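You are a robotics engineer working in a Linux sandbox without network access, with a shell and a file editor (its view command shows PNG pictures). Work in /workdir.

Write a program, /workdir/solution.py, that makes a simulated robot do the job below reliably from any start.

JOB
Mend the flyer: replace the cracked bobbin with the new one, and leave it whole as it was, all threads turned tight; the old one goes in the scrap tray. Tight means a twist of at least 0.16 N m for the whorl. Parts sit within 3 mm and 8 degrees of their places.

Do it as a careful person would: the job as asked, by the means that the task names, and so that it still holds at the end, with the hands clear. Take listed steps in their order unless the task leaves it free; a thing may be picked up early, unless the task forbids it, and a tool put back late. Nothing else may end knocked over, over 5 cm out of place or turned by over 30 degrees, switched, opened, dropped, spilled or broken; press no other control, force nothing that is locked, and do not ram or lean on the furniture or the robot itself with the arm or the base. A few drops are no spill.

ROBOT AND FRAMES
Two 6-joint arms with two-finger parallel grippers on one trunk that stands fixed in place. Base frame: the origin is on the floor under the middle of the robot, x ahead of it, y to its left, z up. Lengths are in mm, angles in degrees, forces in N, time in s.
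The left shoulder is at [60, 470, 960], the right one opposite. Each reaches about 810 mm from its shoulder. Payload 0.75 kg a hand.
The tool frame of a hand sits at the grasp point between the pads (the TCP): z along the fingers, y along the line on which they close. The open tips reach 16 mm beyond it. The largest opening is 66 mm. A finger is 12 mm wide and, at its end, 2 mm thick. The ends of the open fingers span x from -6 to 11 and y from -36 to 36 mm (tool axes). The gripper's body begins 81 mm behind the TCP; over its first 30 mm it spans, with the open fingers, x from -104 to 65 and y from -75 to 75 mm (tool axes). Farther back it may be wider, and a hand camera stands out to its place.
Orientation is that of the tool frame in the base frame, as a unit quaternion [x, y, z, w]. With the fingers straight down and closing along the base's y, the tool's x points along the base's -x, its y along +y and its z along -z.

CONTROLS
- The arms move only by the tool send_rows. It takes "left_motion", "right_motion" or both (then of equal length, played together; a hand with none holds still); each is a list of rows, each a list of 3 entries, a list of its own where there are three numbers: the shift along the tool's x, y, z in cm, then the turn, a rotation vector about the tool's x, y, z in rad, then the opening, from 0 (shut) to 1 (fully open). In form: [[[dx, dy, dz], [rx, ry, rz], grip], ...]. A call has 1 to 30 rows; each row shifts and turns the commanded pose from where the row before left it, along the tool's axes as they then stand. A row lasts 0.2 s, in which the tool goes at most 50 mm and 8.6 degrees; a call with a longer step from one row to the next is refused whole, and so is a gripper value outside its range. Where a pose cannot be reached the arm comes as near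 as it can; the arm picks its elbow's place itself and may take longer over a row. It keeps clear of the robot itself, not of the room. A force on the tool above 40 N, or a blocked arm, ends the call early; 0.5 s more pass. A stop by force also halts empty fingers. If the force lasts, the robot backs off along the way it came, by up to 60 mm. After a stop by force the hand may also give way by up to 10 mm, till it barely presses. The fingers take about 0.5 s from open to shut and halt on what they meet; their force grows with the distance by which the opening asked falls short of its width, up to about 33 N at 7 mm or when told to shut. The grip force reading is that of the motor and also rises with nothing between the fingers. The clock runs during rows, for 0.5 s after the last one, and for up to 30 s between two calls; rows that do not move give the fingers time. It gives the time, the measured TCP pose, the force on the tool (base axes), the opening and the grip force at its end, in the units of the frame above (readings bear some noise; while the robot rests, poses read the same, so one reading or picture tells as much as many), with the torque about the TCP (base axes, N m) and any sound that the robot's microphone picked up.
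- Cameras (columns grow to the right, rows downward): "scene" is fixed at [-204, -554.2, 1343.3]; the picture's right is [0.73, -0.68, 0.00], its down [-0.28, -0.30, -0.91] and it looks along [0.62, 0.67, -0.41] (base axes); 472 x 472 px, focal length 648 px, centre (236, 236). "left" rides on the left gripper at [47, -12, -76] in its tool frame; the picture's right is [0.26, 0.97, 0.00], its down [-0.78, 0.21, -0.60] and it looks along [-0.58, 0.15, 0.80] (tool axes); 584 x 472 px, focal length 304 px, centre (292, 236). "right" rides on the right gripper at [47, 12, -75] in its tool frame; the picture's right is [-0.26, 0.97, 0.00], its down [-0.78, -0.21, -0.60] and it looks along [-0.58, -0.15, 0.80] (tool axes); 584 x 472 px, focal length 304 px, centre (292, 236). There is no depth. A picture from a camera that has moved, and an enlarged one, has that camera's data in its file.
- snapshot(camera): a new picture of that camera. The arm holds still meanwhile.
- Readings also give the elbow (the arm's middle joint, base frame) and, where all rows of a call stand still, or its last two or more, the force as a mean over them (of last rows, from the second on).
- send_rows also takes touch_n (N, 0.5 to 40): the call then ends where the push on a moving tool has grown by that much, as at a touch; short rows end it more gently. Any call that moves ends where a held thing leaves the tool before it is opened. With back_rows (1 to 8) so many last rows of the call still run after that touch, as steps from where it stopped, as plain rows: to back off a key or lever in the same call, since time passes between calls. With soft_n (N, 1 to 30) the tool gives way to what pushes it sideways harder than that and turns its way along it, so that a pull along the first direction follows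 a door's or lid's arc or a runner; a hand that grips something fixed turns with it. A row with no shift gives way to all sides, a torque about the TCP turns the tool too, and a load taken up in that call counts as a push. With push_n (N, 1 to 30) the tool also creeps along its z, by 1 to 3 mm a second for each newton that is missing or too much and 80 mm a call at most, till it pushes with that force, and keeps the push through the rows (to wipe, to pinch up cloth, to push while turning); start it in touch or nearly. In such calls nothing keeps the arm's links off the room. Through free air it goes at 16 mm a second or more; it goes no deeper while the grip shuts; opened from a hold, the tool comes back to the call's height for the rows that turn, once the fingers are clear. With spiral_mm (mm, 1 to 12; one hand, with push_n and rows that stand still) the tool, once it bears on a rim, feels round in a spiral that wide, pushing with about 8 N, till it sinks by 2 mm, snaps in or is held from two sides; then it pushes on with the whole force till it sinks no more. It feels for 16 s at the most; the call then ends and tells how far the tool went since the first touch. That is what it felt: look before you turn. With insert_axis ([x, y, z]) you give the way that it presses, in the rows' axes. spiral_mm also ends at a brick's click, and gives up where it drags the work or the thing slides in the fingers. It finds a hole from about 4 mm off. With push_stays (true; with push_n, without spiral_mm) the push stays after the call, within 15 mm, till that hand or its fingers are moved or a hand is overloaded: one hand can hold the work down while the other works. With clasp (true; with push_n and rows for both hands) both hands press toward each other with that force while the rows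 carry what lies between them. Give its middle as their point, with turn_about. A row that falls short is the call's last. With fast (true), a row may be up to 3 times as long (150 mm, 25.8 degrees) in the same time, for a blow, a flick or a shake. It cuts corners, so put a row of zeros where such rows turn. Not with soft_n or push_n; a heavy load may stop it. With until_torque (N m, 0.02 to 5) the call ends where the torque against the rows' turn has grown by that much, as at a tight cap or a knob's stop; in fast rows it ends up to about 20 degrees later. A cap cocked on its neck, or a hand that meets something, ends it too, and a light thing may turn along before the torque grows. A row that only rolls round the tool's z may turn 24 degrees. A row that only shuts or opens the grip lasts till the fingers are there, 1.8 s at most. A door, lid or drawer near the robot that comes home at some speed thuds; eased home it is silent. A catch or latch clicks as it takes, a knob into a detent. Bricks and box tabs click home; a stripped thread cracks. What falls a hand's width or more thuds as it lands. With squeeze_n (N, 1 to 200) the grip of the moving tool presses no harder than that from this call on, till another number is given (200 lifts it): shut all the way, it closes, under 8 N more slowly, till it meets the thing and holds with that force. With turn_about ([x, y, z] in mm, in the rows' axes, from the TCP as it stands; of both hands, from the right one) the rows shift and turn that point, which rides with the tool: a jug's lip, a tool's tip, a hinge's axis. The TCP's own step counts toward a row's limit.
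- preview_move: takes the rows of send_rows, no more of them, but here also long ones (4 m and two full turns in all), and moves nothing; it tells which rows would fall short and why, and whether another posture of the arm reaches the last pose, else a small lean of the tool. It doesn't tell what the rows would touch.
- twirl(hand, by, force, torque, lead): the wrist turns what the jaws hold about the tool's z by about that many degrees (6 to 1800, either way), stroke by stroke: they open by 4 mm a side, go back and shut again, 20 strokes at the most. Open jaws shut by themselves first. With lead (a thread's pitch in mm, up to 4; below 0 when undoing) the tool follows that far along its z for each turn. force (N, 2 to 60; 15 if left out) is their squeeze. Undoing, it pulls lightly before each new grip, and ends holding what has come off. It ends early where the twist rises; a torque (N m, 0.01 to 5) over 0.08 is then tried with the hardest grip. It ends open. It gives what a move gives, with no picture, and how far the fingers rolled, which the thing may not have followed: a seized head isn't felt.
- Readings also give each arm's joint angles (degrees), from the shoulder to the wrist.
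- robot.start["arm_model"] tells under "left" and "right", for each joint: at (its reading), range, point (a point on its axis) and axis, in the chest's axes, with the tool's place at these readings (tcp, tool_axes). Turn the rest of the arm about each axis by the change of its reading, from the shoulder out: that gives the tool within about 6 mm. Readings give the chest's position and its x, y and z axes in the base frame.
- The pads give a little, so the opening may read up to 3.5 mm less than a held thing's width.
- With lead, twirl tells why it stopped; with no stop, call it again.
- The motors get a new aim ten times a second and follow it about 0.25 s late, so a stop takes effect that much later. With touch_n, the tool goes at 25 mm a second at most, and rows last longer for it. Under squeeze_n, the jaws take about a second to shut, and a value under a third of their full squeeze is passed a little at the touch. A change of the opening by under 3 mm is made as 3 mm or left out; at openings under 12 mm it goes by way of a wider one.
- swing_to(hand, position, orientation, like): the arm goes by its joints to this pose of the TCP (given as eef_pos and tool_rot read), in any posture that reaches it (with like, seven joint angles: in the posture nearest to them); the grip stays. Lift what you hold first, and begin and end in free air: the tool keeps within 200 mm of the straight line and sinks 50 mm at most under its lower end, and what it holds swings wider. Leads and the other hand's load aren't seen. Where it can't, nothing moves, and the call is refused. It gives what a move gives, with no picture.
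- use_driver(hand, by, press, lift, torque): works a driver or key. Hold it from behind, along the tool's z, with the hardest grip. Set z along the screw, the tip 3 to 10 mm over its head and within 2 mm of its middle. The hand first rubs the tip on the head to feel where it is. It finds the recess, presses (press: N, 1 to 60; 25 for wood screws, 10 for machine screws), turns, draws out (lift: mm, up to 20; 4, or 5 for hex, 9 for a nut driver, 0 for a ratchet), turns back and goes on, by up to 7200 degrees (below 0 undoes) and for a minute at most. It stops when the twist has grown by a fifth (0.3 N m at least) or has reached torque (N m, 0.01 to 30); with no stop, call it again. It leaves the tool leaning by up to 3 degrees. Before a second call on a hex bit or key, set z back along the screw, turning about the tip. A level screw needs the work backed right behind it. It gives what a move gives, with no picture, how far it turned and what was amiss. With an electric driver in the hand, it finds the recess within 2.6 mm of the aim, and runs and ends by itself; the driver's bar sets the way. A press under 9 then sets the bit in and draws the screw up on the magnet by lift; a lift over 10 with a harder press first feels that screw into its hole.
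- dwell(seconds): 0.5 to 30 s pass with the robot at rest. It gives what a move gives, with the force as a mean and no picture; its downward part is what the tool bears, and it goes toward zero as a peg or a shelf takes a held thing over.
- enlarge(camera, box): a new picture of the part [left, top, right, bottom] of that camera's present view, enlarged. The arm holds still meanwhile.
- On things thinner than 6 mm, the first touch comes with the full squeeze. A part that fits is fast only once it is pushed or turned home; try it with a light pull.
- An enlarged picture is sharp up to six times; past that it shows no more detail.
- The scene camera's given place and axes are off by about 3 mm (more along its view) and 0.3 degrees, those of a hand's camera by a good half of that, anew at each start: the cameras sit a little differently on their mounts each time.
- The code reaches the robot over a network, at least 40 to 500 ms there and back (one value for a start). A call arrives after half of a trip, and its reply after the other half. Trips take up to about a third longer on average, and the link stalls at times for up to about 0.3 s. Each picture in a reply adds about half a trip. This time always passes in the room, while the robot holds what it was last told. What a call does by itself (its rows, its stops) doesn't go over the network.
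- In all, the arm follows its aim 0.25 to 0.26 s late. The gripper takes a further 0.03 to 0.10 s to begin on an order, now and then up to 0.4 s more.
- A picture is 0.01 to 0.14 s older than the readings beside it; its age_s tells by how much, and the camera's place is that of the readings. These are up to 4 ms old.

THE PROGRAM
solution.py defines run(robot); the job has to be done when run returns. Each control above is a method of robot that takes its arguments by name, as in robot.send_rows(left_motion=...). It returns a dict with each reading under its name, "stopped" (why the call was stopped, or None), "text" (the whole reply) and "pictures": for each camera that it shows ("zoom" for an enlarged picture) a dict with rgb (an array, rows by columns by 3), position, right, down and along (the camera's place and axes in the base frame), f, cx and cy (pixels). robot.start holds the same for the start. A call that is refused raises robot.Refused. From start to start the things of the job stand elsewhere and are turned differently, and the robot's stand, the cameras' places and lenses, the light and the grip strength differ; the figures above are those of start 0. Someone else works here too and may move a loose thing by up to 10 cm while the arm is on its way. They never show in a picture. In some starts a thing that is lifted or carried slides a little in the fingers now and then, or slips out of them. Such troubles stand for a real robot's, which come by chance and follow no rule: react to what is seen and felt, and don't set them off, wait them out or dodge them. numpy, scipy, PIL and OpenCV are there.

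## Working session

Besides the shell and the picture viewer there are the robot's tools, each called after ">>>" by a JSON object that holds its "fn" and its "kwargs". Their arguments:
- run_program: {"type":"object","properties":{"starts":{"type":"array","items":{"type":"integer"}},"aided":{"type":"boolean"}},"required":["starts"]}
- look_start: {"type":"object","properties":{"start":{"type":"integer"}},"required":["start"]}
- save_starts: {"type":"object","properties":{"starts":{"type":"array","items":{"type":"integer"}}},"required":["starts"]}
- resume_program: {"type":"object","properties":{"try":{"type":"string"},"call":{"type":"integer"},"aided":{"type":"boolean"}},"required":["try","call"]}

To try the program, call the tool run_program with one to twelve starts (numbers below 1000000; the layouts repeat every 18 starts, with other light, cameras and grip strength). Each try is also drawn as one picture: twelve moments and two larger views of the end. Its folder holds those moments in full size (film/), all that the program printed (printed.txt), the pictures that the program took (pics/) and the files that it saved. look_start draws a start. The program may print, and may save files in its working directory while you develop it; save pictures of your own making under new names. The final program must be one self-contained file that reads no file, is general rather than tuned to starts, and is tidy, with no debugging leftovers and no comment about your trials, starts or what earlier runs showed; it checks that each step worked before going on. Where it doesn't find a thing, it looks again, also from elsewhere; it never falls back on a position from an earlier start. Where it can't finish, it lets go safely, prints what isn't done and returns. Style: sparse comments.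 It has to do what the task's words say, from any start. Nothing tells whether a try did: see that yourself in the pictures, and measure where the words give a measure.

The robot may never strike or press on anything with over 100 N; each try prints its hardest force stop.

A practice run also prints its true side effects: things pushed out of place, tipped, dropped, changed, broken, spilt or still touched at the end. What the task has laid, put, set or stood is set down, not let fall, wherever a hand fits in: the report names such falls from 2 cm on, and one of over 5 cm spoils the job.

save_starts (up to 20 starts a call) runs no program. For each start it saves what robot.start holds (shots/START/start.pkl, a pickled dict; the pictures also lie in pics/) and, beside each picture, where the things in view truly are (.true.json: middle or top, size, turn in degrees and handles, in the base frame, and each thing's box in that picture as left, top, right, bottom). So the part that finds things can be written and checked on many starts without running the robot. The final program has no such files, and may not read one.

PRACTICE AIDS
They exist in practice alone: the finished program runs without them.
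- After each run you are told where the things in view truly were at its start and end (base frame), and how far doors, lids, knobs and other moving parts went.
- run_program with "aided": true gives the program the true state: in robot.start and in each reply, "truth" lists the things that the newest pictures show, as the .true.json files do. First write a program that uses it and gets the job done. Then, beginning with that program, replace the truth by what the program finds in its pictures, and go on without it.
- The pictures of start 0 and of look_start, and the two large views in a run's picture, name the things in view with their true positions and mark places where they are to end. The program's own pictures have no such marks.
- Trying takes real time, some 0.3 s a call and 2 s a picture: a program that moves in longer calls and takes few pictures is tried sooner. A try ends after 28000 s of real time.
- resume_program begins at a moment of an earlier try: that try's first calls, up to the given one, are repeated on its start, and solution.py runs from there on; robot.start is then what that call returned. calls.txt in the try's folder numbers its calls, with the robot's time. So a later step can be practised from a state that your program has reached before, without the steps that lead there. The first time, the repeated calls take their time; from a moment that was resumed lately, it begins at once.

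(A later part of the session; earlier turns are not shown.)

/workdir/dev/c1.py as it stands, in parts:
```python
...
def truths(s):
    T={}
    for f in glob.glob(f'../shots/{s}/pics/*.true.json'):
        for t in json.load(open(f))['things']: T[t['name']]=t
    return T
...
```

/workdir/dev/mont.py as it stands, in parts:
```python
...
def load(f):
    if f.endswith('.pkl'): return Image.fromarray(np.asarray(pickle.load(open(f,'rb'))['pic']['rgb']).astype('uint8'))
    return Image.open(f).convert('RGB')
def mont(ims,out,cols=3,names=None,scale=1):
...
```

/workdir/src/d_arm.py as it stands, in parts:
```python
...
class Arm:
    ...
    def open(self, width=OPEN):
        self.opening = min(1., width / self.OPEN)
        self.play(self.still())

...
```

```bash
cd /workdir; cat src/c_vision.py src/d_arm.py
```

```text
# ---------------------------------------------------------------- vision

Fit = namedtuple('Fit', 'pose score')


class View:
    """A picture with its camera."""

    def __init__(self, picture, shift=0.):
        self.rgb = np.asarray(picture['rgb'])
        self.eye = np.array(picture['position'], float) + shift
        self.axes = Rotation.from_matrix([picture['right'], picture['down'], picture['along']]).as_matrix()
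        self.f, self.centre = picture['f'], np.array([picture['cx'], picture['cy']]) - .5
        self.size = np.array(self.rgb.shape[1::-1])
        self.image = cv2.GaussianBlur(16 * np.sqrt(self.rgb.astype(np.float32) + 6), (0, 0), .8)
        self.free = np.ones(self.rgb.shape[:2], np.uint8)
        self.maps = {}

    def depth(self, points):
        return (points - self.eye) @ self.axes[2]

    def project(self, points):
        d = (points - self.eye) @ self.axes.T
        return self.centre + self.f * d[..., :2] / np.maximum(d[..., 2:], 1)

    def pixel(self, point):
        """The size of a pixel there, in mm."""
        return max(self.depth(point), 20.) / self.f

    def cover(self, points):
        """Marks what lies behind these points' hull as unseen."""
        hull = cv2.convexHull(np.clip(self.project(points), -2e4, 2e4).astype(np.int32))
        cv2.fillConvexPoly(self.free, hull, 0)
        cv2.polylines(self.free, [hull], True, 0, int(np.clip(self.f / 50, 3, 30)))

    def sample(self, image, points):
        at = np.clip(np.rint(self.project(points)), 0, self.size - 1).astype(int)
        return image[at[..., 1], at[..., 0]]

    def sees(self, points):
        uv = self.project(points)
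        inside = ((uv > 3) & (uv < self.size - 4)).all(-1) & (self.depth(points) > 5)
        return inside & (self.sample(self.free, points) > 0)

    def contour(self, shape, pose, gap):
        """Points and tangents of the shape's visible edges, in its own frame."""
        eye = pose.inverse()(self.eye)
        points, tangents = (np.vstack(c) for c in zip(*(solid.outline(eye, gap) for solid in shape)))
        seen = self.sees(pose(points))
        for solid in shape:
            seen[seen] = ~solid.hides(eye, points[seen])
        return points[seen], tangents[seen]

    def nearness(self, blur):
        """For each of 12 directions, how near each pixel is to an edge that faces that way."""
        shrink = max(1, int(blur / 1.5))
        if shrink not in self.maps:
            image = cv2.GaussianBlur(self.image, (0, 0), .45 * shrink)[::shrink, ::shrink] if shrink > 1 else self.image
            gx, gy = (cv2.Sobel(image, cv2.CV_32F, *order, scale=1 / 8) for order in ((1, 0), (0, 1)))
            c, s = (gx * gx - gy * gy).sum(2), 2 * (gx * gy).sum(2)
            size, way = np.sqrt(np.hypot(c, s)), np.arctan2(s, c) / 2
            low = max(3., 2 * np.median(size))
            edge = cv2.Canny(*((20 * size * f(way)).astype(np.int16) for f in (np.cos, np.sin)), 20 * low, 35 * low,
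                             L2gradient=True) > 0
            facing = [edge & (np.cos(2 * way - k * np.pi / 6) > .8) for k in range(12)]
            self.maps[shrink] = shrink * np.array([cv2.distanceTransform(np.uint8(~e), cv2.DIST_L2, 3) for e in facing])
        near = np.exp(-.5 * (self.maps[shrink] / blur) ** 2)
        near -= .7 * np.array([cv2.blur(m, (int(12 * blur / shrink),) * 2) for m in near])
        return np.pad(near * self.free[::shrink, ::shrink], ((0, 0), (1, 1), (1, 1))), shrink

    def rate(self, points, tangents, Rs, ps, blur):
        """How well a contour lies on the picture's edges, for many poses at once."""
        near, shrink = self.nearness(blur)
        rates = []
        for i in range(0, len(ps), 2000):
            A = np.float32(self.axes @ Rs[i:i + 2000])
            X = A @ np.float32(points.T) + np.float32((ps[i:i + 2000] - self.eye) @ self.axes.T)[:, :, None]
            T = A @ np.float32(tangents.T)
            u, v = X[:, 0] / X[:, 2], X[:, 1] / X[:, 2]
            way = np.rint(np.arctan2(u * T[:, 2] - T[:, 0], T[:, 1] - v * T[:, 2]) * (12 / np.pi)).astype(int) % 12
            col = np.clip((u * self.f + self.centre[0]) / shrink + 1.5, 0, near.shape[2] - 1).astype(int)
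            row = np.clip((v * self.f + self.centre[1]) / shrink + 1.5, 0, near.shape[1] - 1).astype(int)
            rates.append(near[way, row, col].mean(1))
        return np.concatenate(rates)

    def edges(self, uv, normals, reach):
        """Distance along each normal to the best edge within reach, and that edge's weight."""
        steps = np.arange(-reach - 1.5, reach + 1.6, .5)
        line = 0
        for side in (-1.5, 0, 1.5):
            at = np.float32((uv + side * normals[:, ::-1] * [1, -1])[:, None] + steps[:, None] * normals[:, None])
            line += cv2.remap(self.image, at[..., 0], at[..., 1], cv2.INTER_CUBIC, borderMode=cv2.BORDER_REPLICATE) / 3
        slope = np.linalg.norm(line[:, 2:] - line[:, :-2], axis=2)
        before, peak, after = slope[:, :-2], slope[:, 1:-1], slope[:, 2:]
        at = steps[2:-2] + .25 * (before - after) / np.minimum(before - 2 * peak + after, -1e-6)
        weight = np.where((peak > before) & (peak >= after) & (peak > 2.5), peak ** 2 / (peak ** 2 + 36), 0)
        best = np.arange(len(uv)), np.argmax(weight * np.exp(-2 * (at / reach) ** 2), 1)
        return np.where(weight[best] > 0, at[best], 0), weight[best]

    def refine(self, shape, pose, prior, slack, reach):
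        stiffness = np.diag(1 / slack ** 2)
        for reach in (reach, reach, reach / 2 + 1, 2, 2, 1.5):
            points, tangents = self.contour(shape, pose, 4 * self.pixel(pose.p))
            if len(points) < 15:
                return Fit(pose, 0.)
            X = pose(points)
            uv = self.project(X)
            normals = unit((self.project(pose(points + .05 * tangents)) - uv)[:, ::-1] * [1, -1] + 1e-12)
            off, weight = self.edges(uv, normals, reach)
            G = np.stack([((self.project(X + .1 * a) - uv) * normals).sum(1) / .1 for a in np.eye(3)], 1)
            J = np.c_[G, np.cross(X - pose.p, G)]
            x, back = np.zeros(6), np.r_[prior.p - pose.p, rotvec(prior.R @ pose.R.T)]
            for _ in range(5):
                k = weight / (1 + ((off - J @ x) / (.3 * reach)) ** 2) ** 2
                x = np.linalg.solve((J.T * k) @ J + stiffness, (J.T * k) @ off + stiffness @ back)
            pose = Pose(pose.p + x[:3], turn(x[3:]) @ pose.R)
        return Fit(pose, float(np.mean(weight * np.exp(-.5 * ((off - J @ x) / .7) ** 2))))

    def fit(self, shape, guess, shift, tilt, yaw=0., pivot=None):
        """Finds a shape near a guess that is good to about shift (mm), tilt and yaw (degrees)."""
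        rng = np.random.default_rng(0)
        pixel = self.pixel(guess(corners(shape).mean(0)))
        pivot = guess.p if pivot is None else pivot
        points, tangents = self.contour(shape, guess, 2 * pixel)
        if len(points) < 15:
            return Fit(guess, 0.)
        some = rng.permutation(len(points))[:200]
        slack = np.r_[np.ones(3) * shift, np.radians([tilt, tilt, yaw]) + 1e-5]

        def poses(x):
            Q = turn(x[:, 3:])
            return Q @ guess.R, pivot + Q @ (guess.p - pivot) + x[:, :3]

        x = rng.normal(size=(12000, 6)) * slack
        for blur in (2., 1.4, 1., .7, .5):
            rates = self.rate(points[some], tangents[some], *poses(x), max(1., blur / pixel))
            best = x[np.argsort(.004 * ((x / slack) ** 2).sum(1) - rates)[:100]]
            x = np.repeat(best, 20, 0)
            x += rng.normal(size=x.shape) * np.minimum(slack / 2, blur * np.array([.7, .7, .7, .015, .015, .015]))
            x[:, :3] += rng.normal(size=(len(x), 1)) * min(blur, slack[:3].min() / 3) * unit(guess.p - self.eye)
            x = np.vstack([best, x])
        tried, fits = [], []
        for x, R, p in zip(best, *poses(best)):
            if len(tried) < 4 and all(np.linalg.norm((x - other) * [1, 1, 1, 60, 60, 40]) > 2.5 for other in tried):
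                tried.append(x)
                fits.append(self.refine(shape, Pose(p, R), guess, slack, max(2., 1 / pixel)))
        return max(fits, key=lambda fit: fit.score)


class Camera:
    def __init__(self, robot, name, arm=None):
        self.robot, self.name, self.arm = robot, name, arm
        self.mount = np.zeros(3)
        self.first = View(robot.start['pictures'][name])
        self.rest = arm and arm.pose

    def calibrate(self):
        """Finds how the camera sits on the hand from where the open fingers show."""
        picture = self.robot.snapshot(camera=self.name)['pictures'][self.name]
        fit = View(picture).fit([finger_edges(self.arm.width)], self.arm.pose, 1.8, 0)
        if fit.score > .6:
            self.mount = -self.arm.pose.inverse()(fit.pose.p)
        return fit.score > .6

    def project(self, points):
        if self.arm:
            points = self.rest(self.arm.pose.inverse()(points) - self.mount)
        return self.first.project(points)

    def look(self, points=None, margin=0.):
        """A new picture, enlarged about the points if there are any."""
        size = self.first.size
        if points is None:
            reply = self.robot.snapshot(camera=self.name)
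        else:
            uv = np.vstack([self.project(points + margin * way) for way in np.vstack([np.eye(3), -np.eye(3)])])
            low, high = np.clip(uv.min(0), 0, size), np.clip(uv.max(0), 0, size)
            half = size / 2 * np.clip(((high - low) / size).max(), 1 / 6, 1)
            middle = np.clip((low + high) / 2, half, size - half)
            reply = self.robot.enlarge(camera=self.name, box=[int(v) for v in (*(middle - half), *(middle + half))])
        picture, = reply['pictures'].values()
        if not self.arm:
            return View(picture)
        view = View(picture, self.arm.pose.R @ self.mount)
        for side in (-1, 1):
            view.cover(self.arm.pose(finger_hull(self.arm.width, side)))
        return view


# ---------------------------------------------------------------- arms

class Arm:
    """One arm. Poses are in the frame of its readings, which its camera shares."""
    JOINTS = [0, 1, 3, 4, 5, 6]
    SIGNS = np.array([1, 1, 1, 1, 1, -1])
    FRICTION = np.array([.15, .95, .42, .25, .3, .25])  # degrees by which a moving joint trails
    OPEN = 66.

    def __init__(self, robot, name):
        self.robot, self.name = robot, name
        model, chest = robot.start['arm_model'][name], np.array(robot.start['chest position'])
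        self.zero = np.array(model['at'])[self.JOINTS] * self.SIGNS
        self.points = np.array(model['point'])[self.JOINTS] + chest
        self.axes = unit(np.array(model['axis'])[self.JOINTS]) * self.SIGNS[:, None]
        self.tool = Pose(model['tcp'] + chest, Rotation.from_matrix(np.array(model['tool_axes']).T).as_matrix())
        self.shoulder = self.points[1]
        self.note(robot.start)
        self.command, self.opening = self.forward(self.q + self.sag(self.q))[0], 1.
        self.camera = Camera(robot, name, self)

    def note(self, reply):
        self.reply = reply
        self.pose = Pose(reply[self.name + '_eef_pos'], Rotation.from_quat(reply[self.name + '_tool_rot']).as_matrix())
        self.q = self.inverse(self.pose, np.array(reply[self.name + '_joint angles'])[self.JOINTS] * self.SIGNS)
        self.width = reply[self.name + '_grip_width']
        self.twist = float(np.array(reply[self.name + '_ft_torque']) @ self.pose.axis)

    def forward(self, q):
        """The tool's pose and Jacobian (per degree)."""
        link, axes, points = Pose(), [], []
        for axis, point, change in zip(self.axes, self.points, np.radians(q - self.zero)):
            axes.append(link.R @ axis)
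            points.append(link(point))
            Q = turn(axis * change)
            link = link @ Pose(point - Q @ point, Q)
        pose = link @ self.tool
        return pose, np.radians(np.vstack([np.cross(axes, pose.p - points).T, np.transpose(axes)]))

    def inverse(self, goal, q):
        q, scale = np.array(q, float), np.array([1, 1, 1, 200, 200, 200])
        for _ in range(60):
            pose, J = self.forward(q)
            error, J = np.r_[goal.p - pose.p, rotvec(goal.R @ pose.R.T)] * scale, J * scale[:, None]
            if np.abs(error).max() < .005:
                break
            step = np.linalg.solve(J.T @ J + .003 * np.eye(6), J.T @ error)
            q += step * min(1, 10 / np.abs(step).max())
            q[2] = max(q[2], 11.6)
        return q

    def sag(self, q):
        wrist = self.forward(q)[0].raised(-200).p
        return np.array([0, -.0026 * flat(wrist - self.shoulder), -.45, 0, 0, 0])

    def outward(self, point):
        return unit((point - self.shoulder) * [1, 1, 0])

    def frame(self, point, tilt=0., roll=0., up=UP):
        """The pose at a point with the fingers down, tilted away from the shoulder."""
        out, c, s = self.outward(point), np.cos(np.radians(tilt)), np.sin(np.radians(tilt))
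        x, z = -c * out - s * UP, s * out - c * UP
        return Pose(point, between(UP, up) @ np.c_[x, np.cross(z, x), z] @ spin(roll))

    def spare(self, pose):
        """How much reach the arm has left at that pose."""
        return 599 - np.linalg.norm(pose.raised(-200).p - self.shoulder)

    def reachable(self, pose, point=np.zeros(3)):
        """The pose, leaned about a point of the tool as far as the arm's length demands."""
        pivot = pose(point)
        for _ in range(40):
            if self.spare(pose) > -.05:
                return pose
            way = unit(np.cross(pose.axis, pose.p - self.shoulder))
            Q = turn(way * min(.05, -self.spare(pose) / 200))
            pose = Pose(pivot + Q @ (pose.p - pivot), Q @ pose.R)
        raise Trouble(f'{np.round(pivot)} is out of the {self.name} arm\'s reach')

    def rows(self, goal, step=45.):
        twist = rotvec(self.command.R.T @ goal.R)
        shift = goal.p - self.command.p
        n = int(max(1, np.ceil(np.linalg.norm(shift) / step), np.ceil(np.degrees(np.linalg.norm(twist)) / 8)))
        rows = [[list(shift @ self.command.R @ turn(twist * i / n) / n / 10), list(twist / n), self.opening]
                for i in range(n)]
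        self.command = goal
        return rows

    def still(self, n=1):
        return [[[0, 0, 0], [0, 0, 0], self.opening]] * n

    def play(self, rows, **options):
        """Plays rows; tells whether they all ran."""
        for i in range(0, len(rows), 30):
            self.note(self.robot.send_rows(**{self.name + '_motion': rows[i:i + 30]}, **options))
            if self.reply['stopped']:
                self.command = self.pose
                self.relax()
                return False
        return True

    def aim(self, q, lead=0.):
        """Rows that make the joints come to rest at q."""
        q = q + self.sag(q) + lead
        q[2], q[4], q[5] = max(q[2], 13), min(q[4], 124), np.clip(q[5], -172, 172)
        return self.rows(self.forward(q)[0])

    def relax(self):
        self.note(self.robot.send_rows(**{self.name + '_motion': self.aim(self.q)[:30]}))

    def follow(self, path, extra=0., hold=False, **options):
        """Goes through joint positions, leading each joint by its friction."""
        rows, last = [], self.q
        for q in path:
            rows += self.aim(q, np.sign(q - last) * (np.abs(q - last) > .04) * (self.FRICTION + extra))
            last = q
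        return self.play(rows + self.still(2) + ([] if hold else self.aim(last)), **options)

    def line(self, *goals, step=25., **options):
        path, pose, q = [], self.pose, self.q
        for goal in goals:
            turned = np.degrees(np.linalg.norm(rotvec(goal.R @ pose.R.T)))
            n = int(max(1, np.ceil(np.linalg.norm(goal.p - pose.p) / step), np.ceil(turned / 6)))
            for i in range(n):
                q = self.inverse(self.reachable(pose.towards(goal, (i + 1) / n)), q)
                path.append(q)
            pose = goal
        return self.follow(path, **options)

    def settle(self, goal, across=.6, along=2.5, point=np.zeros(3), tries=6):
        """Brings a point of the tool to where the goal pose has it."""
        goal, extra = self.reachable(goal, point), np.zeros((2, 6))
        for attempt in range(tries + 1):
            error = goal(point) - self.pose(point)
            turned = np.degrees(np.linalg.norm(rotvec(goal.R @ self.pose.R.T)))
            if flat(error) < across and abs(error[2]) < along and turned < 1.2:
                return True
            if attempt == tries:
                return False
            if flat(error) > 4 or abs(error[2]) > 8 or turned > 1:
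                self.line(goal)
                continue
            J = self.forward(self.q)[1]
            J = J[:3] + np.cross(J[3:].T, self.pose.R @ point).T
            error[2] *= abs(error[2]) > along / 2
            q, start = self.q.copy(), self.q
            q[[0, 1, 4]] += np.linalg.solve(J[:, [0, 1, 4]], error)
            side = (q > start).astype(int), np.arange(6)
            self.follow([q], extra[side])
            extra[side] += np.clip((q - self.q) * np.sign(q - start), -.3, .4)

    def swing(self, goal):
        q = self.inverse(self.reachable(goal), self.q)
        self.command = self.forward(q + self.sag(q))[0]
        self.note(self.robot.swing_to(hand=self.name, position=list(self.command.p),
                                      orientation=list(Rotation.from_matrix(self.command.R).as_quat())))

    def roll(self, to, step=22., **options):
        """Turns the last joint to an angle."""
        by = to - self.inverse(self.command, self.q)[5]
        n = int(max(1, np.ceil(abs(by) / step)))
        self.command = self.command @ Pose(R=spin(by))
        return self.play([[[0, 0, 0], [0, 0, np.radians(by) / n], self.opening]] * n, **options)

    def open(self, width=OPEN):
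        self.opening = min(1., width / self.OPEN)
        self.play(self.still())

    def shut(self, force):
        self.opening = 0.
        self.play(self.still(), squeeze_n=force)
```

```bash
cd /workdir; cat dev/dbg.py dev/build.py dev/mont.py dev/c1.py; cat solution.py
```

```text
"""Development harness: logs calls, draws fits, keeps checkpoints for resuming."""
import sys,pickle,os,time,numpy as np,cv2
import job
from job import *
np.set_printoptions(precision=2,suppress=True,linewidth=220)
G={'robot':None,'n':0,'truth':{},'fit':0,'clock':0,'quiet':False}
class Spy:
    def __getattr__(s,k):
        if k.startswith('__'): raise AttributeError(k)
        a=getattr(G['robot'],k)
        if k in('start','Refused'): return a
        def call(*x,**kw):
            r=a(*x,**kw); G['n']+=1; G['clock']=r.get('clock',G['clock'])
            for t in r.get('truth') or []: G['truth'][t['name']]=t
            if r.get('stopped'): log('STOP',r['stopped'])
            if k in('send_rows','swing_to','dwell'):
                for line in r['text'].split('\n'):
                    if 'sound' in line or 'heard' in line or 'slip' in line or 'short' in line: log('TEXT',line[:300])
            return r
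        return call
def log(*a): print('[%d %.0fs]'%(G['n'],G['clock']),*a)
def attach(robot):
    G['robot']=robot
    for t in robot.start.get('truth') or []: G['truth'][t['name']]=t
    return Spy()
def truth(name):
    t=G['truth'].get(name); return t and (t.get('centre'),t.get('yaw'),t.get('tilt'))
def checkpoint(tag,state):
    pickle.dump((state,G['n'],G['truth']),open(f'ck_{tag}.pkl','wb')); log('CHECKPOINT',tag)
def restore(path):
    state,G['n'],G['truth']=pickle.load(open(path,'rb')); return state
def overlay(v,shape,pose,im=None,col=(0,255,0)):
    if im is None: im=np.ascontiguousarray(v.rgb.copy()); im[v.free==0]//=2
    X=v.contour(shape,pose,6*v.pixel(pose.p))[0]
    for u in v.project(pose(X)): cv2.circle(im,(int(round(u[0])),int(round(u[1]))),1,col,-1)
    return im
_fit=View.fit
def fit(s,shape,guess,shift,tilt,yaw=0.,pivot=None):
    f=_fit(s,shape,guess,shift,tilt,yaw,pivot)
    if G['quiet']: return f
    G['fit']+=1; name='f%03d_%d'%(G['n'],G['fit'])
    log(name,'solids',len(shape),'score %.2f'%f.score,'p',f.pose.p,'d',f.pose.p-guess.p,'rot',np.degrees(rotvec(f.pose.R)))
    cv2.imwrite(name+'.jpg',overlay(s,shape,f.pose)[...,::-1],[1,92])
    pickle.dump(dict(view=slim(s),shape=shape,guess=guess,args=(shift,tilt,yaw,pivot),fit=f),open(name+'.fit','wb'))
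    return f
def slim(v): return dict(rgb=v.rgb,position=v.eye,right=v.axes[0],down=v.axes[1],along=v.axes[2],f=v.f,cx=v.centre[0]+.5,cy=v.centre[1]+.5,free=np.packbits(v.free))
def fat(d):
    v=View(d); v.free=np.unpackbits(d['free'])[:v.free.size].reshape(v.free.shape); return v
def keep(tag,v):
    pickle.dump(dict(view=slim(v)),open(tag+'.fit','wb')); cv2.imwrite(tag+'.jpg',v.rgb[...,::-1],[1,92]); return v
View.fit=fit
def show(a,tag=''):
    log(tag,a.name,'p',a.pose.p,'q',a.q,'lag',a.inverse(a.command,a.q)-a.q-a.sag(a.q),'F',np.array(a.reply[a.name+'_force']),'w',a.width,'tw %.2f'%a.twist)
import glob
open('/workdir/dev/job.py','w').write(''.join(open(f).read() for f in sorted(glob.glob('/workdir/src/*.py'))).rstrip()+'\n')
import sys,pickle,numpy as np
from PIL import Image, ImageDraw
def load(f):
    if f.endswith('.pkl'): return Image.fromarray(np.asarray(pickle.load(open(f,'rb'))['pic']['rgb']).astype('uint8'))
    return Image.open(f).convert('RGB')
def mont(ims,out,cols=3,names=None,scale=1):
    ims=[Image.fromarray(i) if isinstance(i,np.ndarray) else i for i in ims]
    if scale!=1: ims=[i.resize((int(i.size[0]*scale),int(i.size[1]*scale)),Image.LANCZOS) for i in ims]
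    w=max(i.size[0] for i in ims); h=max(i.size[1] for i in ims)
    M=Image.new('RGB',(w*min(cols,len(ims)),h*((len(ims)+cols-1)//cols))); D=ImageDraw.Draw(M)
    for k,im in enumerate(ims):
        M.paste(im,((k%cols)*w,(k//cols)*h))
        if names: D.rectangle([(k%cols)*w,(k//cols)*h,(k%cols)*w+6*len(names[k])+6,(k//cols)*h+13],fill=(0,0,0)); D.text(((k%cols)*w+3,(k//cols)*h+1),names[k],fill=(255,255,0))
    M.save(out)
if __name__=='__main__':
    out=sys.argv[1]; cols=int(sys.argv[2]); sc=float(sys.argv[3]); fs=sys.argv[4:]
    mont([load(f) for f in fs],out,cols,[f.split('/')[-1] for f in fs],sc)
from dbg import *
import json,glob
G['quiet']=True
def truths(s):
    T={}
    for f in glob.glob(f'../shots/{s}/pics/*.true.json'):
        for t in json.load(open(f))['things']: T[t['name']]=t
    return T
if __name__=='__main__':
  rng=np.random.default_rng(0)
  for s in range(36):
    d=pickle.load(open(f'../shots/{s}/start.pkl','rb')); T=truths(s); v=View(d['pictures']['scene'])
    hsv=cv2.cvtColor(np.float32(v.rgb)/255,cv2.COLOR_RGB2HSV); hsv[...,0]=(hsv[...,0]+60)%360-60
    F=np.array(T['cracked bobbin']['centre']); out=[]
    for name,c,sp in(('new',T['new bobbin']['centre']+np.array([0,0,45]),(10,10,2)),('core',T['new bobbin']['centre'],(2,2,10)),('whorl',T['whorl']['centre'],(7,7,3)),('collar',F+[0,0,55],(3,3,1)),('tray',F+[-15,-165,-95],(20,20,3)),('table',F+[50,0,-108],(70,170,0))):
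        x=v.sample(hsv,np.array(c)+rng.normal(size=(300,3))*sp); out.append('%s %4.0f %.2f %.2f'%(name,*np.median(x,0)))
    print(s,' | '.join(out))
import sys; sys.path.insert(0,'/workdir/dev')
from dbg import *
STACK=[BOBBIN,COLLAR.moved([0,0,100]),WHORL.moved([0,0,114.5])]
FLIP=np.diag([1,-1,-1])
def see(arm,shape,guess,shift,tilt,yaw=0.):
    v=arm.camera.look(guess(corners(shape)),2*shift+3)
    return v.fit(shape,guess,shift,tilt,yaw,arm.pose.p).pose
def run(robot):
    robot=attach(robot)
    A,B,scene,F,PW,PC=restore('/workdir/runs/013_start3/ck_collar.pkl')
    T=Pose([430,60,838.])
    B.line(B.frame(T.p-170*B.outward(T.p)+[0,0,140],40),step=45); show(B,'observer')
    keep('b0',B.camera.look())
    FB=see(B,[BOBBIN]+FLYER,T,7,3,3)
    A.line(A.frame(PC.p+[0,0,200],10),A.frame(F([0,0,94]),30,up=F.axis).raised(-45)); show(A,'pre')
    keep('a0',A.camera.look())
    F2=see(A,[BOBBIN]+FLYER,F,4,2,1)
    g=A.frame(F2([0,0,94]),30,up=F2.axis)@Pose([-2.5,0,0])
    A.settle(g.raised(-22),1,3); F2=see(A,[BOBBIN]+FLYER,F2,1.5,.7,.5)
    g=A.frame(F2([0,0,94]),30,up=F2.axis)@Pose([-2.5,0,0])
    A.settle(g,1,3); show(A,'at'); log(F2.inverse()(A.pose.p))
    A.shut(20); show(A,'shut')
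    H=A.pose.inverse()@see(A,[BOBBIN],F2,1.5,.7); log('in hand',H.p,H.axis)
    keep('b1',B.camera.look())
    g=A.pose
    for z in(40,80,115,145):
        A.line(g.moved(z*F2.axis),step=10); show(A,'lift %d'%z); log(truth('cracked bobbin'))
        v=B.camera.look(FB(np.vstack([corners([BOBBIN])+[0,0,z],corners(FLYER)])),8)
        f=v.fit([BOBBIN],FB.raised(z),3,1.5).pose; log('rel',FB.inverse()(f.p),FB.inverse().R@f.axis)
    H=A.pose.inverse()@see(A,[BOBBIN],A.pose@H,1.5,1.5); log('in hand',H.p,H.axis)
    keep('a1',A.camera.look())
    checkpoint('lifted',(A,B,scene,F,F2,FB,PW,PC,H))
    keep('b2',B.camera.look(FB([[0,0,-60],[0,0,130]]),30))
    keep('b3',B.camera.look(FB([[0,0,-60],[0,0,10]]),50))
    keep('b4',B.camera.look(FB([[0,0,110],[0,0,150]]),25))
    keep('s1',scene.look(T([[0,0,-60],[0,0,130]]),30))
    keep('s2',scene.look(T([[0,0,-60],[0,0,10]]),40))
    B.line(B.frame(np.array([300,-400,1150.])),step=45)
    Y=np.array([415,-105,784.])
    A.line(A.frame(np.array([415,-70,1060.]),30,up=F2.axis),A.frame(Y+[0,0,150],30,up=F2.axis)); show(A,'over tray')
    keep('a2',A.camera.look())
    A.line(A.frame(Y+[0,0,84],30,up=F2.axis),step=10); show(A,'down'); log(truth('cracked bobbin'))
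    A.relax(); A.open(); show(A,'opened')
    A.line(A.pose.raised(-50)); keep('a3',A.camera.look()); log(truth('cracked bobbin'))
    A.line(A.frame(np.array([380,-50,1020.]),20),A.frame(np.array([385,110,1000.]),10)); keep('a4',A.camera.look()); keep('a5',A.camera.look(F([[0,0,-60],[0,0,130]]),40))
    A.line(A.frame(F([0,0,160]),up=F.axis)); keep('a6',A.camera.look(F([[0,0,-60],[0,0,130]]),45))
    checkpoint('bare',(A,B,scene,F,F2,FB,PW,PC,H))
```

View /workdir/start0/pics/000_scene.png

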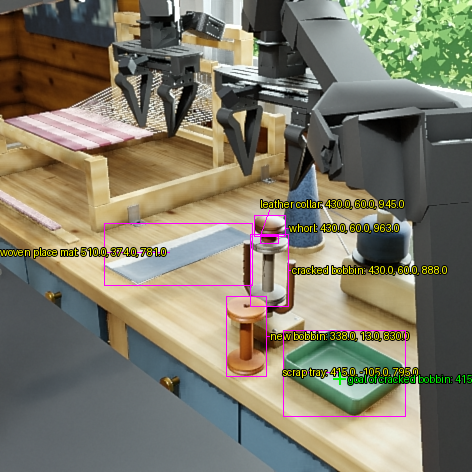

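```bash
cd /workdir; cat runs/014_start3/printed.txt | head -70; cat dev/ba2.py; ls shots/3 shots/3/pics; python3 -c "
import json
d=json.load(open('shots/3/pics/000_scene.true.json'))
for t in d['things']: print(t)
"; nproc
```

```text
[81 131s] observer right p [332.8 -79.1 977.7] q [ 55.06   3.18 111.51   0.15  25.51   0.18] lag [ 0.02 -0.12  0.17 -0.14 -0.21 -0.13] F [ 0.7 -0.1 -0.1] w 65.9 tw 0.05
[83 131s] f083_1 solids 3 score 0.74 p [423.88  64.18 832.36] d [-6.12  4.18 -5.64] rot [-3.56 -3.86  5.03]
[84 136s] pre left p [417.9  83.2 970.1] q [47.73 17.45 88.2  -1.81 47.17 -1.17] lag [ 0.02  0.09 -0.24 -0.05  0.08  0.01] F [ 0.   1.  -1.5] w 65.9 tw 0.06
[86 136s] f086_2 solids 3 score 0.64 p [432.28  72.26 831.1 ] d [ 0.66 -0.35 -5.78] rot [ 2.99  0.68 -0.93]
[89 141s] f089_3 solids 3 score 0.61 p [432.58  71.32 831.82] d [ 0.29 -0.94  0.72] rot [ 3.03  0.71 -1.01]
[90 143s] at left p [435.2  65.1 926.5] q [47.76 24.72 85.49 -2.34 42.75 -1.36] lag [ 0.05 -0.05  0.08 -0.1  -0.21 -0.17] F [-1.5  3.2 -1.7] w 65.9 tw -0.02
[90 143s] [ 1.52 -1.17 94.91]
[91 145s] shut left p [434.4  64.2 927.1] q [47.96 24.67 85.47 -2.64 42.76 -1.57] lag [-0.14 -0.01  0.1   0.19 -0.22  0.04] F [-1.4  0.5  0.2] w 53.0 tw 0.01
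[92 145s] f092_4 solids 1 score 0.63 p [433.06  70.57 832.26] d [ 0.48 -0.75  0.44] rot [ 2.91  0.72 -1.01]
[92 145s] in hand [48.34  0.45 81.86] [-0.5   0.   -0.87]
[94 148s] lift 40 left p [435.1  63.3 962.9] q [48.   23.1  80.69 -2.46 49.65 -1.46] lag [ 0.09 -0.33 -0.12  0.03 -0.09  0.13] F [ 0.2 -0.2 -1.7] w 53.0 tw 0.02
[94 148s] ([431.0, 60.0, 924.0], -89.0, 0)
[95 148s] f095_5 solids 1 score 0.60 p [421.8   65.75 868.58] d [ 0.72 -0.8  -3.61] rot [-3.38 -3.88  5.02]
[95 148s] rel [ 0.41 -0.62 36.31] [-0. -0.  1.]
[96 151s] lift 80 left p [ 436.2   61.7 1001.3] q [48.08 22.43 74.12 -2.4  57.46 -1.15] lag [ 0.15 -0.66  0.28  0.11 -0.73  0.03] F [1.2 0.  0.4] w 53.0 tw -0.00
[96 151s] ([431.0, 60.0, 962.0], -89.0, 2)
[97 151s] f097_6 solids 1 score 0.66 p [418.21  68.79 906.54] d [-0.06 -0.11 -5.48] rot [-1.96 -2.73  5.01]
[97 151s] rel [-0.43  0.25 74.54] [ 0.02 -0.03  1.  ]
[98 154s] lift 115 left p [ 436.9   59.8 1036.8] q [48.21 22.19 67.8  -2.44 63.71 -0.88] lag [ 0.12 -0.43 -0.06  0.24 -0.29 -0.08] F [ 1.9 -1.1 -1.1] w 52.6 tw 0.00
[98 154s] ([431.0, 58.0, 998.0], -89.0, 3)
[99 154s] f099_7 solids 1 score 0.65 p [415.75  70.5  942.19] d [-0.08 -0.47 -4.68] rot [-1.09 -2.31  5.  ]
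[99 154s] rel [ -0.43  -0.16 110.31] [ 0.03 -0.04  1.  ]
[100 157s] lift 145 left p [ 434.8   56.9 1071.2] q [48.53 22.44 60.97 -2.21 69.77 -0.95] lag [-0.1   0.08 -0.18  0.07 -0.18  0.15] F [ 0.1 -0.2  0. ] w 52.6 tw -0.00
[100 157s] ([429.0, 55.0, 1032.0], -86.0, 0)
[101 157s] f101_8 solids 1 score 0.63 p [413.8   67.63 976.62] d [ 0.07 -5.12 -0.13] rot [-3.1  -4.09  5.01]
[101 157s] rel [ -0.4   -5.08 144.57] [-0.   -0.01  1.  ]
[102 157s] f102_9 solids 1 score 0.68 p [432.57  65.2  977.11] d [-0.58  1.6   0.73] rot [ 3.14  0.45 -0.95]
[102 157s] in hand [49.42  1.12 80.51] [-0.49 -0.   -0.87]
[103 157s] CHECKPOINT lifted
[110 168s] over tray left p [ 415.3 -104.7  935.3] q [58.58 55.89 28.1  -1.1  67.45 -0.12] lag [ 0.04  0.03  0.17 -0.02 -0.18 -0.02] F [-0.7  3.4 -0.3] w 52.6 tw -0.00
[112 171s] down left p [ 415.1 -105.1  871.7] q [58.61 57.46 36.81 -1.18 58.38 -0.27] lag [ 0.01  0.51 -0.4  -0.04  0.24 -0.1 ] F [ 0.8 -1.6  1.9] w 52.6 tw 0.01
[112 171s] ([409.0, -109.0, 834.0], -97.0, 1)
[114 174s] opened left p [ 414.8 -104.4  873.7] q [58.6  57.61 36.01 -1.17 59.44 -0.14] lag [ 0.01 -0.15  0.8  -0.01 -1.07 -0.13] F [-5.5  8.9 -1.4] w 65.5 tw -0.02
[116 176s] ([408.0, -108.0, 834.0], -97.0, 0)
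[121 183s] CHECKPOINT bare
from dbg import *
from mont import mont
import glob
G['quiet']=True
def L(f): d=pickle.load(open(glob.glob('../runs/'+f+'*.fit')[0],'rb')); return fat(d['view']),d
P=dict(ry=47,rr=6.37,rt=80,sr=4,st=127,sc=1,sz=1.,h0=11,h1=16.5,hz=-11,h2=13.4,hz2=-23,bx=32,by=50,bz=-34,qx=24,qy=40,qr=3.9,
       cr=13,cc=1,cb=4.3,cb2=5.8,ch=14,cz=1.5, fr=28,f1=1,f2=4,f3=26,f4=8,f5=11,f6=9.5,f7=14,fb=4.2,fb2=5.7,fc=1)
def shapes(P):
    g=type('g',(),P)
    rods=[Lathe([(0,0,0),(g.rr,0,0),(g.rr,g.rt-14,1),(0,g.rt-14,0)],(0,s*g.ry,14)) for s in(-1,1)]
    spindle=Lathe([(g.sr,0,1),(g.sr,g.st-g.sz,0),(g.sr-g.sc,g.st,1),(0,g.st,0)])
    hub=Lathe([(0,g.hz2,0),(g.h2,g.hz2,0),(g.h1,g.hz,1),(g.h0,0,1),(0,0,0)])
    c=[(x*g.bx,y*g.by,g.bz) for x,y in((1,1),(1,-1),(-1,-1),(-1,1))]
    block=Wire(list(zip(c,c[1:]+c[:1])))
    screws=[Lathe([(g.qr,0,1),(0,.5,0)],(x*g.qx,y*g.qy,g.bz)) for x in(-1,1) for y in(-1,1)]
    half=[(g.fb,1.5,1),(g.fb2,0,1),(g.fr-g.fc,0,1),(g.fr,g.f1,1),(g.fr,g.f2,1),(g.f3,(g.f2+g.f4)/2,1),(g.fr,g.f4,1),(g.fr,g.f5,1),(g.f6,g.f7,1)]
    bob=Lathe(half+[(r,100-z,e) for r,z,e in half[::-1]]+[(g.fb,1.5,0)])
    half=[(g.cb,g.cz,1),(g.cb2,0,1),(g.cr-g.cc,0,1),(g.cr,g.cc,1)]
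    col=Lathe(half+[(r,g.ch-z,e) for r,z,e in half[::-1]]+[(g.cb,g.cz,0)])
    F=rods+[spindle,hub]+screws
    return dict(bare=F,bob=F+[bob],col=F+[bob,col.moved([0,0,100])],B=[bob],C=[col])
A,B,scene,F,F2,FB,PW,PC,H=restore('../runs/014_start3/ck_bare.pkl')
T=Pose([430,60,838])
groups=[(FB,'bare',['014*/b2','014*/b3','014*/b4']),(T,'bare',['014*/s1','014*/s2']),(F,'bare',['014*/a5']),(F,'bare',['014*/a6']),
  (FB,'bob',['014*/f083']),(F2,'bob',['014*/f086']),(F2,'bob',['014*/f089']),(F,'col',['013*/f062','013*/oc.']),(F,'col',['013*/f065']),(T,'col',['013*/zc.']),(PC,'C',['013*/f079','013*/oc2'])]
for t in('f097','f099','f101','f102'): groups.append((L('014*/'+t)[1]['fit'].pose,'B',['014*/'+t]))
def LL(f): return fat(pickle.load(open(glob.glob('../runs/'+f.rstrip('.')+('.fit' if f.endswith('.') else '*.fit'))[0],'rb'))['view'])
S=shapes(P); data=[]
for g,k,fs in groups:
    vs=[LL(f) for f in fs]; f=vs[0].fit(S[k],g,3,1,1); data.append([f.pose,k,vs]); print(fs,f.score)
names=list(P); n=len(names)
def outline(shape,eye,gap): return [np.vstack(c) for c in zip(*(s.outline(eye,gap) for s in shape))]
for reach in(5,4,4,3,3,2,2,2):
    S=shapes(P); rows=[];offs=[];ws=[]
    for i,(pose,k,vs) in enumerate(data):
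        for v in vs:
            eye=pose.inverse()(v.eye); gap=4*v.pixel(pose([0,0,60 if k!='C' else 0])); X,Tn=outline(S[k],eye,gap); ok=v.sees(pose(X))
            for s in S[k]: ok[ok]=~s.hides(eye,X[ok])
            W=pose(X[ok]); uv=v.project(W); nn=unit((v.project(pose(X[ok]+.05*Tn[ok]))-uv)[:,::-1]*[1,-1]+1e-12); off,w=v.edges(uv,nn,reach)
            Gm=np.stack([((v.project(W+.1*a)-uv)*nn).sum(1)/.1 for a in np.eye(3)],1)
            J=np.zeros((len(W),n+6*len(data))); J[:,n+6*i:n+6*i+6]=np.c_[Gm,np.cross(W-pose.p,Gm)]
            for j,nm in enumerate(names):
                for d in(1e-3,-1e-3):
                    X2=outline(shapes({**P,nm:P[nm]+d})[k],eye,gap)[0]
                    if len(X2)==len(X): J[:,j]=(((X2-X)[ok]@pose.R.T)*Gm).sum(1)/d; break
            rows.append(J); offs.append(off); ws.append(w)
    J,off,w=np.vstack(rows),np.concatenate(offs),np.concatenate(ws); x=np.zeros(J.shape[1])
    reg=np.r_[np.ones(n)*3,np.tile([.01,.01,.01,30,30,30],len(data))]
    for it in range(6):
        k=w/(1+((off-J@x)/(.3*reach))**2)**2; Hs=(J.T*k)@J+np.diag(reg); x=np.linalg.solve(Hs,(J.T*k)@off)
    for j,nm in enumerate(names): P[nm]+=x[j]
    for i,d in enumerate(data): y=x[n+6*i:n+6*i+6]; d[0]=Pose(d[0].p+y[:3],turn(y[3:])@d[0].R)
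    print(reach,np.mean(w*np.exp(-.5*((off-J@x)/.7)**2)))
sd=np.sqrt(np.diag(np.linalg.inv(Hs)))
print({k:'%.2f±%.2f'%(v,s) for (k,v),s in zip(P.items(),sd)})
S=shapes(P); ims=[overlay(v,S[k],pose) for pose,k,vs in data for v in vs]
for pose,k,vs in data: print(k,pose.p,np.degrees(rotvec(pose.R)))
mont(ims[:9],'../pics/m.png',3); mont(ims[9:18],'../pics/m2.png',3)
shots/3:
pics
start.pkl

shots/3/pics:
000_left.json
000_left.png
000_left.true.json
000_right.json
000_right.png
000_right.true.json
000_scene.json
000_scene.png
000_scene.true.json
{'name': 'new bobbin', 'centre': [514.0, 253.0, 830.0], 'size': [56.0, 53.0, 100.0], 'yaw': 18.0, 'tilt': 0, 'foot_top_z': [780.0, 880.0], 'box': [41, 337, 83, 415]}
{'name': 'leather collar', 'centre': [430.0, 60.0, 945.0], 'size': [26.0, 25.0, 14.0], 'yaw': -90.0, 'tilt': 0, 'foot_top_z': [938.0, 952.0], 'box': [190, 290, 207, 299]}
{'name': 'whorl', 'centre': [430.0, 60.0, 963.0], 'size': [46.0, 46.0, 20.0], 'yaw': -90.0, 'tilt': 0, 'foot_top_z': [953.0, 972.0], 'box': [184, 275, 213, 291]}
{'name': 'cracked bobbin', 'centre': [430.0, 60.0, 888.0], 'size': [56.0, 53.0, 100.0], 'yaw': -90.0, 'tilt': 0, 'foot_top_z': [838.0, 938.0], 'box': [181, 293, 216, 364]}
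{'name': 'scrap tray inside', 'top': [415.0, -105.0, 784.0], 'size': [124.0, 104.0], 'yaw': -90.0}
{'name': 'scrap tray', 'centre': [415.0, -105.0, 795.0], 'size': [135.0, 115.0, 30.0], 'yaw': -90.0, 'tilt': 0, 'foot_top_z': [780.0, 810.0], 'box': [233, 339, 328, 388]}
{'name': 'cake of yarn', 'centre': [480.0, -285.0, 807.0], 'size': [82.0, 82.0, 54.0], 'yaw': -90.0, 'tilt': 0, 'foot_top_z': [780.0, 834.0], 'box': [303, 311, 343, 345]}
{'name': 'woven place mat', 'centre': [510.0, 374.0, 781.0], 'corners': [[359.0, 431.0, 781.0], [361.0, 321.0, 781.0], [661.0, 318.0, 781.0], [660.0, 429.0, 781.0]], 'top_z': 785.0, 'own_corners': [[661.0, 318.0, 781.0], [660.0, 320.0, 783.0], [362.0, 322.0, 783.0], [361.0, 321.0, 781.0]], 'lies_open': 0.52}
2
```

```bash
cd /workdir/dev; python3 - <<'E'
from c1 import *
from mont import mont
for s in range(36):
    T=truths(s); d=pickle.load(open(f'../shots/{s}/start.pkl','rb'))
    F=T['cracked bobbin']
    print(s,'F',F['centre'][:2],F['yaw'],'new',T['new bobbin']['centre'],T['new bobbin']['tilt'],'tray',T.get('scrap tray',{}).get('centre'),T.get('scrap tray',{}).get('yaw'),'cam',np.round(d['pictures']['scene']['position']),'chest',d['chest position'], [ (k,t.get('centre')) for k,t in T.items() if k not in('cracked bobbin','new bobbin','scrap tray','whorl','leather collar','scrap tray inside')])
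ims=[pickle.load(open(f'../shots/{s}/start.pkl','rb'))['pictures']['scene']['rgb'] for s in range(18)]
mont([np.asarray(i).astype('uint8') for i in ims],'../pics/m.png',5,[str(s) for s in range(18)],.8)
E
```

```text
0 F [430.0, 60.0] -90.0 new [338.0, 13.0, 830.0] 0 tray [415.0, -105.0, 795.0] -90.0 cam [-204. -554. 1343.] chest [0.1, 0.1, 959.9] [('cake of yarn', [480.0, -285.0, 807.0]), ('woven place mat', [510.0, 374.0, 781.0])]
1 F [430.0, 60.0] -90.0 new [494.0, 233.0, 830.0] 0 tray [415.0, -105.0, 795.0] -90.0 cam [ 744. -618. 1200.] chest [0.1, -0.1, 960.0] [('cake of yarn', [480.0, -285.0, 807.0])]
2 F [430.0, 160.0] -90.0 new [560.0, 189.0, 830.0] 0 tray None None cam [ 692. -826. 1360.] chest [-0.0, 0.2, 960.0] [('cake of yarn', [440.0, -305.0, 807.0])]
3 F [430.0, 60.0] -90.0 new [514.0, 253.0, 830.0] 0 tray [415.0, -105.0, 795.0] -90.0 cam [-269.  536. 1162.] chest [0.1, 0.1, 960.2] [('cake of yarn', [480.0, -285.0, 807.0]), ('woven place mat', [510.0, 374.0, 781.0])]
4 F [430.0, 160.0] -90.0 new [558.0, 207.0, 830.0] 0 tray [415.0, -5.0, 795.0] -90.0 cam [ 637. -576. 1271.] chest [-0.0, -0.3, 960.1] [('cake of yarn', [440.0, -305.0, 807.0]), ('yarn winder crank', [650.0, -65.0, 882.0])]
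5 F [430.0, 110.0] -90.0 new [471.0, 244.0, 830.0] 0 tray None None cam [ 585. -868. 1323.] chest [0.0, -0.1, 959.9] [('cake of yarn', [440.0, -355.0, 807.0])]
6 F [430.0, 60.0] -90.0 new [578.0, 196.0, 830.0] 0 tray [415.0, -105.0, 795.0] -90.0 cam [ 481. -701. 1250.] chest [-0.1, -0.0, 959.9] [('cake of yarn', [480.0, -285.0, 807.0]), ('woven place mat', [510.0, 374.0, 781.0])]
7 F [430.0, 60.0] -90.0 new [398.0, 182.0, 830.0] 0 tray [415.0, -105.0, 795.0] -90.0 cam [ 674.  719. 1151.] chest [0.1, 0.1, 959.9] [('cake of yarn', [480.0, -285.0, 807.0]), ('woven place mat', [510.0, 374.0, 781.0])]
8 F [430.0, 160.0] -90.0 new [509.0, 249.0, 830.0] 0 tray None None cam [ 737. -807. 1317.] chest [0.0, -0.1, 960.0] [('cake of yarn', [440.0, -305.0, 807.0]), ('woven place mat', [510.0, 474.0, 781.0])]
9 F [430.0, 60.0] -90.0 new [406.0, 194.0, 830.0] 0 tray [415.0, -105.0, 795.0] -90.0 cam [ 947. -882. 1317.] chest [0.1, -0.0, 960.0] [('cake of yarn', [480.0, -285.0, 807.0]), ('woven place mat', [510.0, 374.0, 781.0])]
10 F [430.0, 160.0] -90.0 new [539.0, 173.0, 830.0] 0 tray [415.0, -5.0, 795.0] -90.0 cam [ 833. -497. 1168.] chest [-0.1, -0.1, 959.9] [('cake of yarn', [440.0, -305.0, 807.0]), ('yarn winder crank', [650.0, -65.0, 882.0])]
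11 F [430.0, -90.0] -90.0 new [554.0, -11.0, 830.0] 0 tray [415.0, -255.0, 795.0] -90.0 cam [  99. -833. 1150.] chest [-0.0, 0.0, 960.0] [('cake of yarn', [480.0, -435.0, 807.0]), ('woven place mat', [510.0, 224.0, 781.0]), ('yarn winder crank', [650.0, -315.0, 882.0])]
12 F [430.0, 60.0] -90.0 new [489.0, 151.0, 830.0] 0 tray [415.0, -105.0, 795.0] -90.0 cam [ 764.  628. 1209.] chest [0.1, 0.1, 960.0] [('cake of yarn', [480.0, -285.0, 807.0])]
13 F [430.0, -90.0] -90.0 new [395.0, -6.0, 830.0] 0 tray [415.0, -255.0, 795.0] -90.0 cam [ 220.  631. 1228.] chest [0.0, 0.0, 960.1] [('cake of yarn', [440.0, -555.0, 807.0]), ('yarn winder crank', [650.0, -315.0, 882.0]), ('woven place mat', [510.0, 224.0, 781.0])]
14 F [430.0, 160.0] -90.0 new [534.0, 238.0, 830.0] 0 tray [415.0, -5.0, 795.0] -90.0 cam [ 239.  828. 1163.] chest [0.2, -0.0, 960.0] [('cake of yarn', [440.0, -305.0, 807.0]), ('yarn winder crank', [650.0, -65.0, 882.0])]
15 F [430.0, 60.0] -90.0 new [523.0, 186.0, 830.0] 0 tray [415.0, -105.0, 795.0] -90.0 cam [ 247. -692. 1296.] chest [0.0, -0.0, 959.9] [('cake of yarn', [480.0, -285.0, 807.0]), ('woven place mat', [510.0, 374.0, 781.0]), ('yarn winder crank', [650.0, -165.0, 882.0])]
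16 F [430.0, 60.0] -90.0 new [521.0, 171.0, 830.0] 0 tray [415.0, -105.0, 795.0] -90.0 cam [ 651. -675. 1201.] chest [-0.2, 0.0, 960.0] [('cake of yarn', [480.0, -285.0, 807.0]), ('woven place mat', [510.0, 374.0, 781.0])]
17 F [430.0, 160.0] -90.0 new [543.0, 204.0, 830.0] 0 tray [415.0, -5.0, 795.0] -90.0 cam [ 757. 1003. 1267.] chest [-0.1, -0.0, 960.0] [('cake of yarn', [440.0, -305.0, 807.0])]
18 F [430.0, 60.0] -90.0 new [338.0, 13.0, 830.0] 0 tray [415.0, -105.0, 795.0] -90.0 cam [ 297. -771. 1234.] chest [0.0, -0.0, 959.8] [('cake of yarn', [480.0, -285.0, 807.0]), ('woven place mat', [510.0, 374.0, 781.0])]
19 F [430.0, 60.0] -90.0 new [494.0, 233.0, 830.0] 0 tray [415.0, -105.0, 795.0] -90.0 cam [ 633. -672. 1201.] chest [-0.1, 0.0, 959.9] [('cake of yarn', [480.0, -285.0, 807.0]), ('woven place mat', [510.0, 374.0, 781.0])]
20 F [430.0, 160.0] -90.0 new [560.0, 189.0, 830.0] 0 tray [415.0, -5.0, 795.0] -90.0 cam [-344.  298. 1253.] chest [-0.1, -0.1, 959.9] [('cake of yarn', [440.0, -305.0, 807.0]), ('woven place mat', [510.0, 474.0, 781.0])]
21 F [430.0, 60.0] -90.0 new [514.0, 252.0, 830.0] 0 tray [415.0, -105.0, 795.0] -90.0 cam [-256.  551. 1165.] chest [-0.1, 0.1, 960.0] [('cake of yarn', [480.0, -285.0, 807.0]), ('woven place mat', [510.0, 374.0, 781.0])]
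22 F [430.0, 160.0] -90.0 new [558.0, 207.0, 830.0] 0 tray [415.0, -5.0, 795.0] -90.0 cam [ 678. -543. 1275.] chest [0.1, 0.1, 959.9] [('cake of yarn', [440.0, -305.0, 807.0]), ('woven place mat', [510.0, 474.0, 781.0]), ('yarn winder crank', [650.0, -65.0, 882.0])]
23 F [430.0, 110.0] -90.0 new [471.0, 244.0, 830.0] 0 tray [415.0, -55.0, 795.0] -90.0 cam [ 125.  796. 1268.] chest [0.1, 0.2, 960.1] [('cake of yarn', [480.0, -235.0, 807.0]), ('yarn winder crank', [650.0, -115.0, 882.0])]
24 F [430.0, 60.0] -90.0 new [578.0, 196.0, 830.0] 0 tray [415.0, -105.0, 795.0] -90.0 cam [  449. -1053.  1305.] chest [0.0, -0.0, 959.9] [('cake of yarn', [480.0, -285.0, 807.0])]
25 F [430.0, 60.0] -90.0 new [398.0, 182.0, 830.0] 0 tray [415.0, -105.0, 795.0] -90.0 cam [  307. -1070.  1370.] chest [0.1, 0.0, 960.2] [('cake of yarn', [480.0, -285.0, 807.0]), ('yarn winder crank', [650.0, -165.0, 882.0])]
26 F [430.0, 160.0] -90.0 new [509.0, 249.0, 830.0] 0 tray [415.0, -5.0, 795.0] -90.0 cam [ 474. -641. 1158.] chest [-0.1, 0.1, 960.0] [('cake of yarn', [440.0, -305.0, 807.0]), ('yarn winder crank', [650.0, -65.0, 882.0]), ('woven place mat', [510.0, 474.0, 781.0])]
27 F [430.0, 60.0] -90.0 new [406.0, 194.0, 830.0] 0 tray [415.0, -105.0, 795.0] -90.0 cam [  60.  758. 1219.] chest [-0.2, 0.2, 960.2] [('cake of yarn', [480.0, -285.0, 807.0]), ('woven place mat', [510.0, 374.0, 781.0])]
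28 F [430.0, 160.0] -90.0 new [539.0, 173.0, 830.0] 0 tray [415.0, -5.0, 795.0] -90.0 cam [   6. -857. 1197.] chest [0.0, -0.1, 959.9] [('cake of yarn', [440.0, -305.0, 807.0])]
29 F [430.0, -90.0] -90.0 new [554.0, -11.0, 830.0] 0 tray [415.0, -255.0, 795.0] -90.0 cam [ 182. -857. 1174.] chest [-0.1, 0.1, 960.2] [('cake of yarn', [480.0, -435.0, 807.0]), ('yarn winder crank', [650.0, -315.0, 882.0]), ('woven place mat', [510.0, 224.0, 781.0])]
30 F [430.0, 60.0] -90.0 new [489.0, 151.0, 830.0] 0 tray [415.0, -105.0, 795.0] -90.0 cam [ 673. -679. 1142.] chest [-0.0, 0.1, 959.9] [('cake of yarn', [480.0, -285.0, 807.0]), ('woven place mat', [510.0, 374.0, 781.0])]
31 F [430.0, -90.0] -90.0 new [395.0, -6.0, 830.0] 0 tray [415.0, -255.0, 795.0] -90.0 cam [  36. -788. 1266.] chest [0.1, -0.2, 960.0] [('cake of yarn', [480.0, -435.0, 807.0]), ('rag shuttle', [370.0, 680.0, 787.0]), ('yarn winder crank', [650.0, -315.0, 882.0])]
32 F [430.0, 160.0] -90.0 new [534.0, 238.0, 830.0] 0 tray None None cam [-359.  284. 1283.] chest [0.0, 0.0, 960.1] [('cake of yarn', [440.0, -305.0, 807.0])]
33 F [430.0, 60.0] -90.0 new [523.0, 186.0, 830.0] 0 tray [415.0, -105.0, 795.0] -90.0 cam [ 427. -731. 1183.] chest [-0.1, 0.0, 959.8] [('cake of yarn', [480.0, -285.0, 807.0]), ('woven place mat', [510.0, 374.0, 781.0]), ('yarn winder crank', [650.0, -165.0, 882.0])]
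34 F [430.0, 60.0] -90.0 new [521.0, 171.0, 830.0] 0 tray [415.0, -105.0, 795.0] -90.0 cam [ 878. -920. 1357.] chest [-0.1, -0.1, 960.0] [('cake of yarn', [480.0, -285.0, 807.0]), ('woven place mat', [510.0, 374.0, 781.0])]
35 F [430.0, 160.0] -90.0 new [543.0, 204.0, 830.0] 0 tray [415.0, -5.0, 795.0] -90.0 cam [ 889. -723. 1306.] chest [-0.0, -0.0, 960.0] [('cake of yarn', [440.0, -305.0, 807.0]), ('woven place mat', [510.0, 474.0, 781.0])]
```

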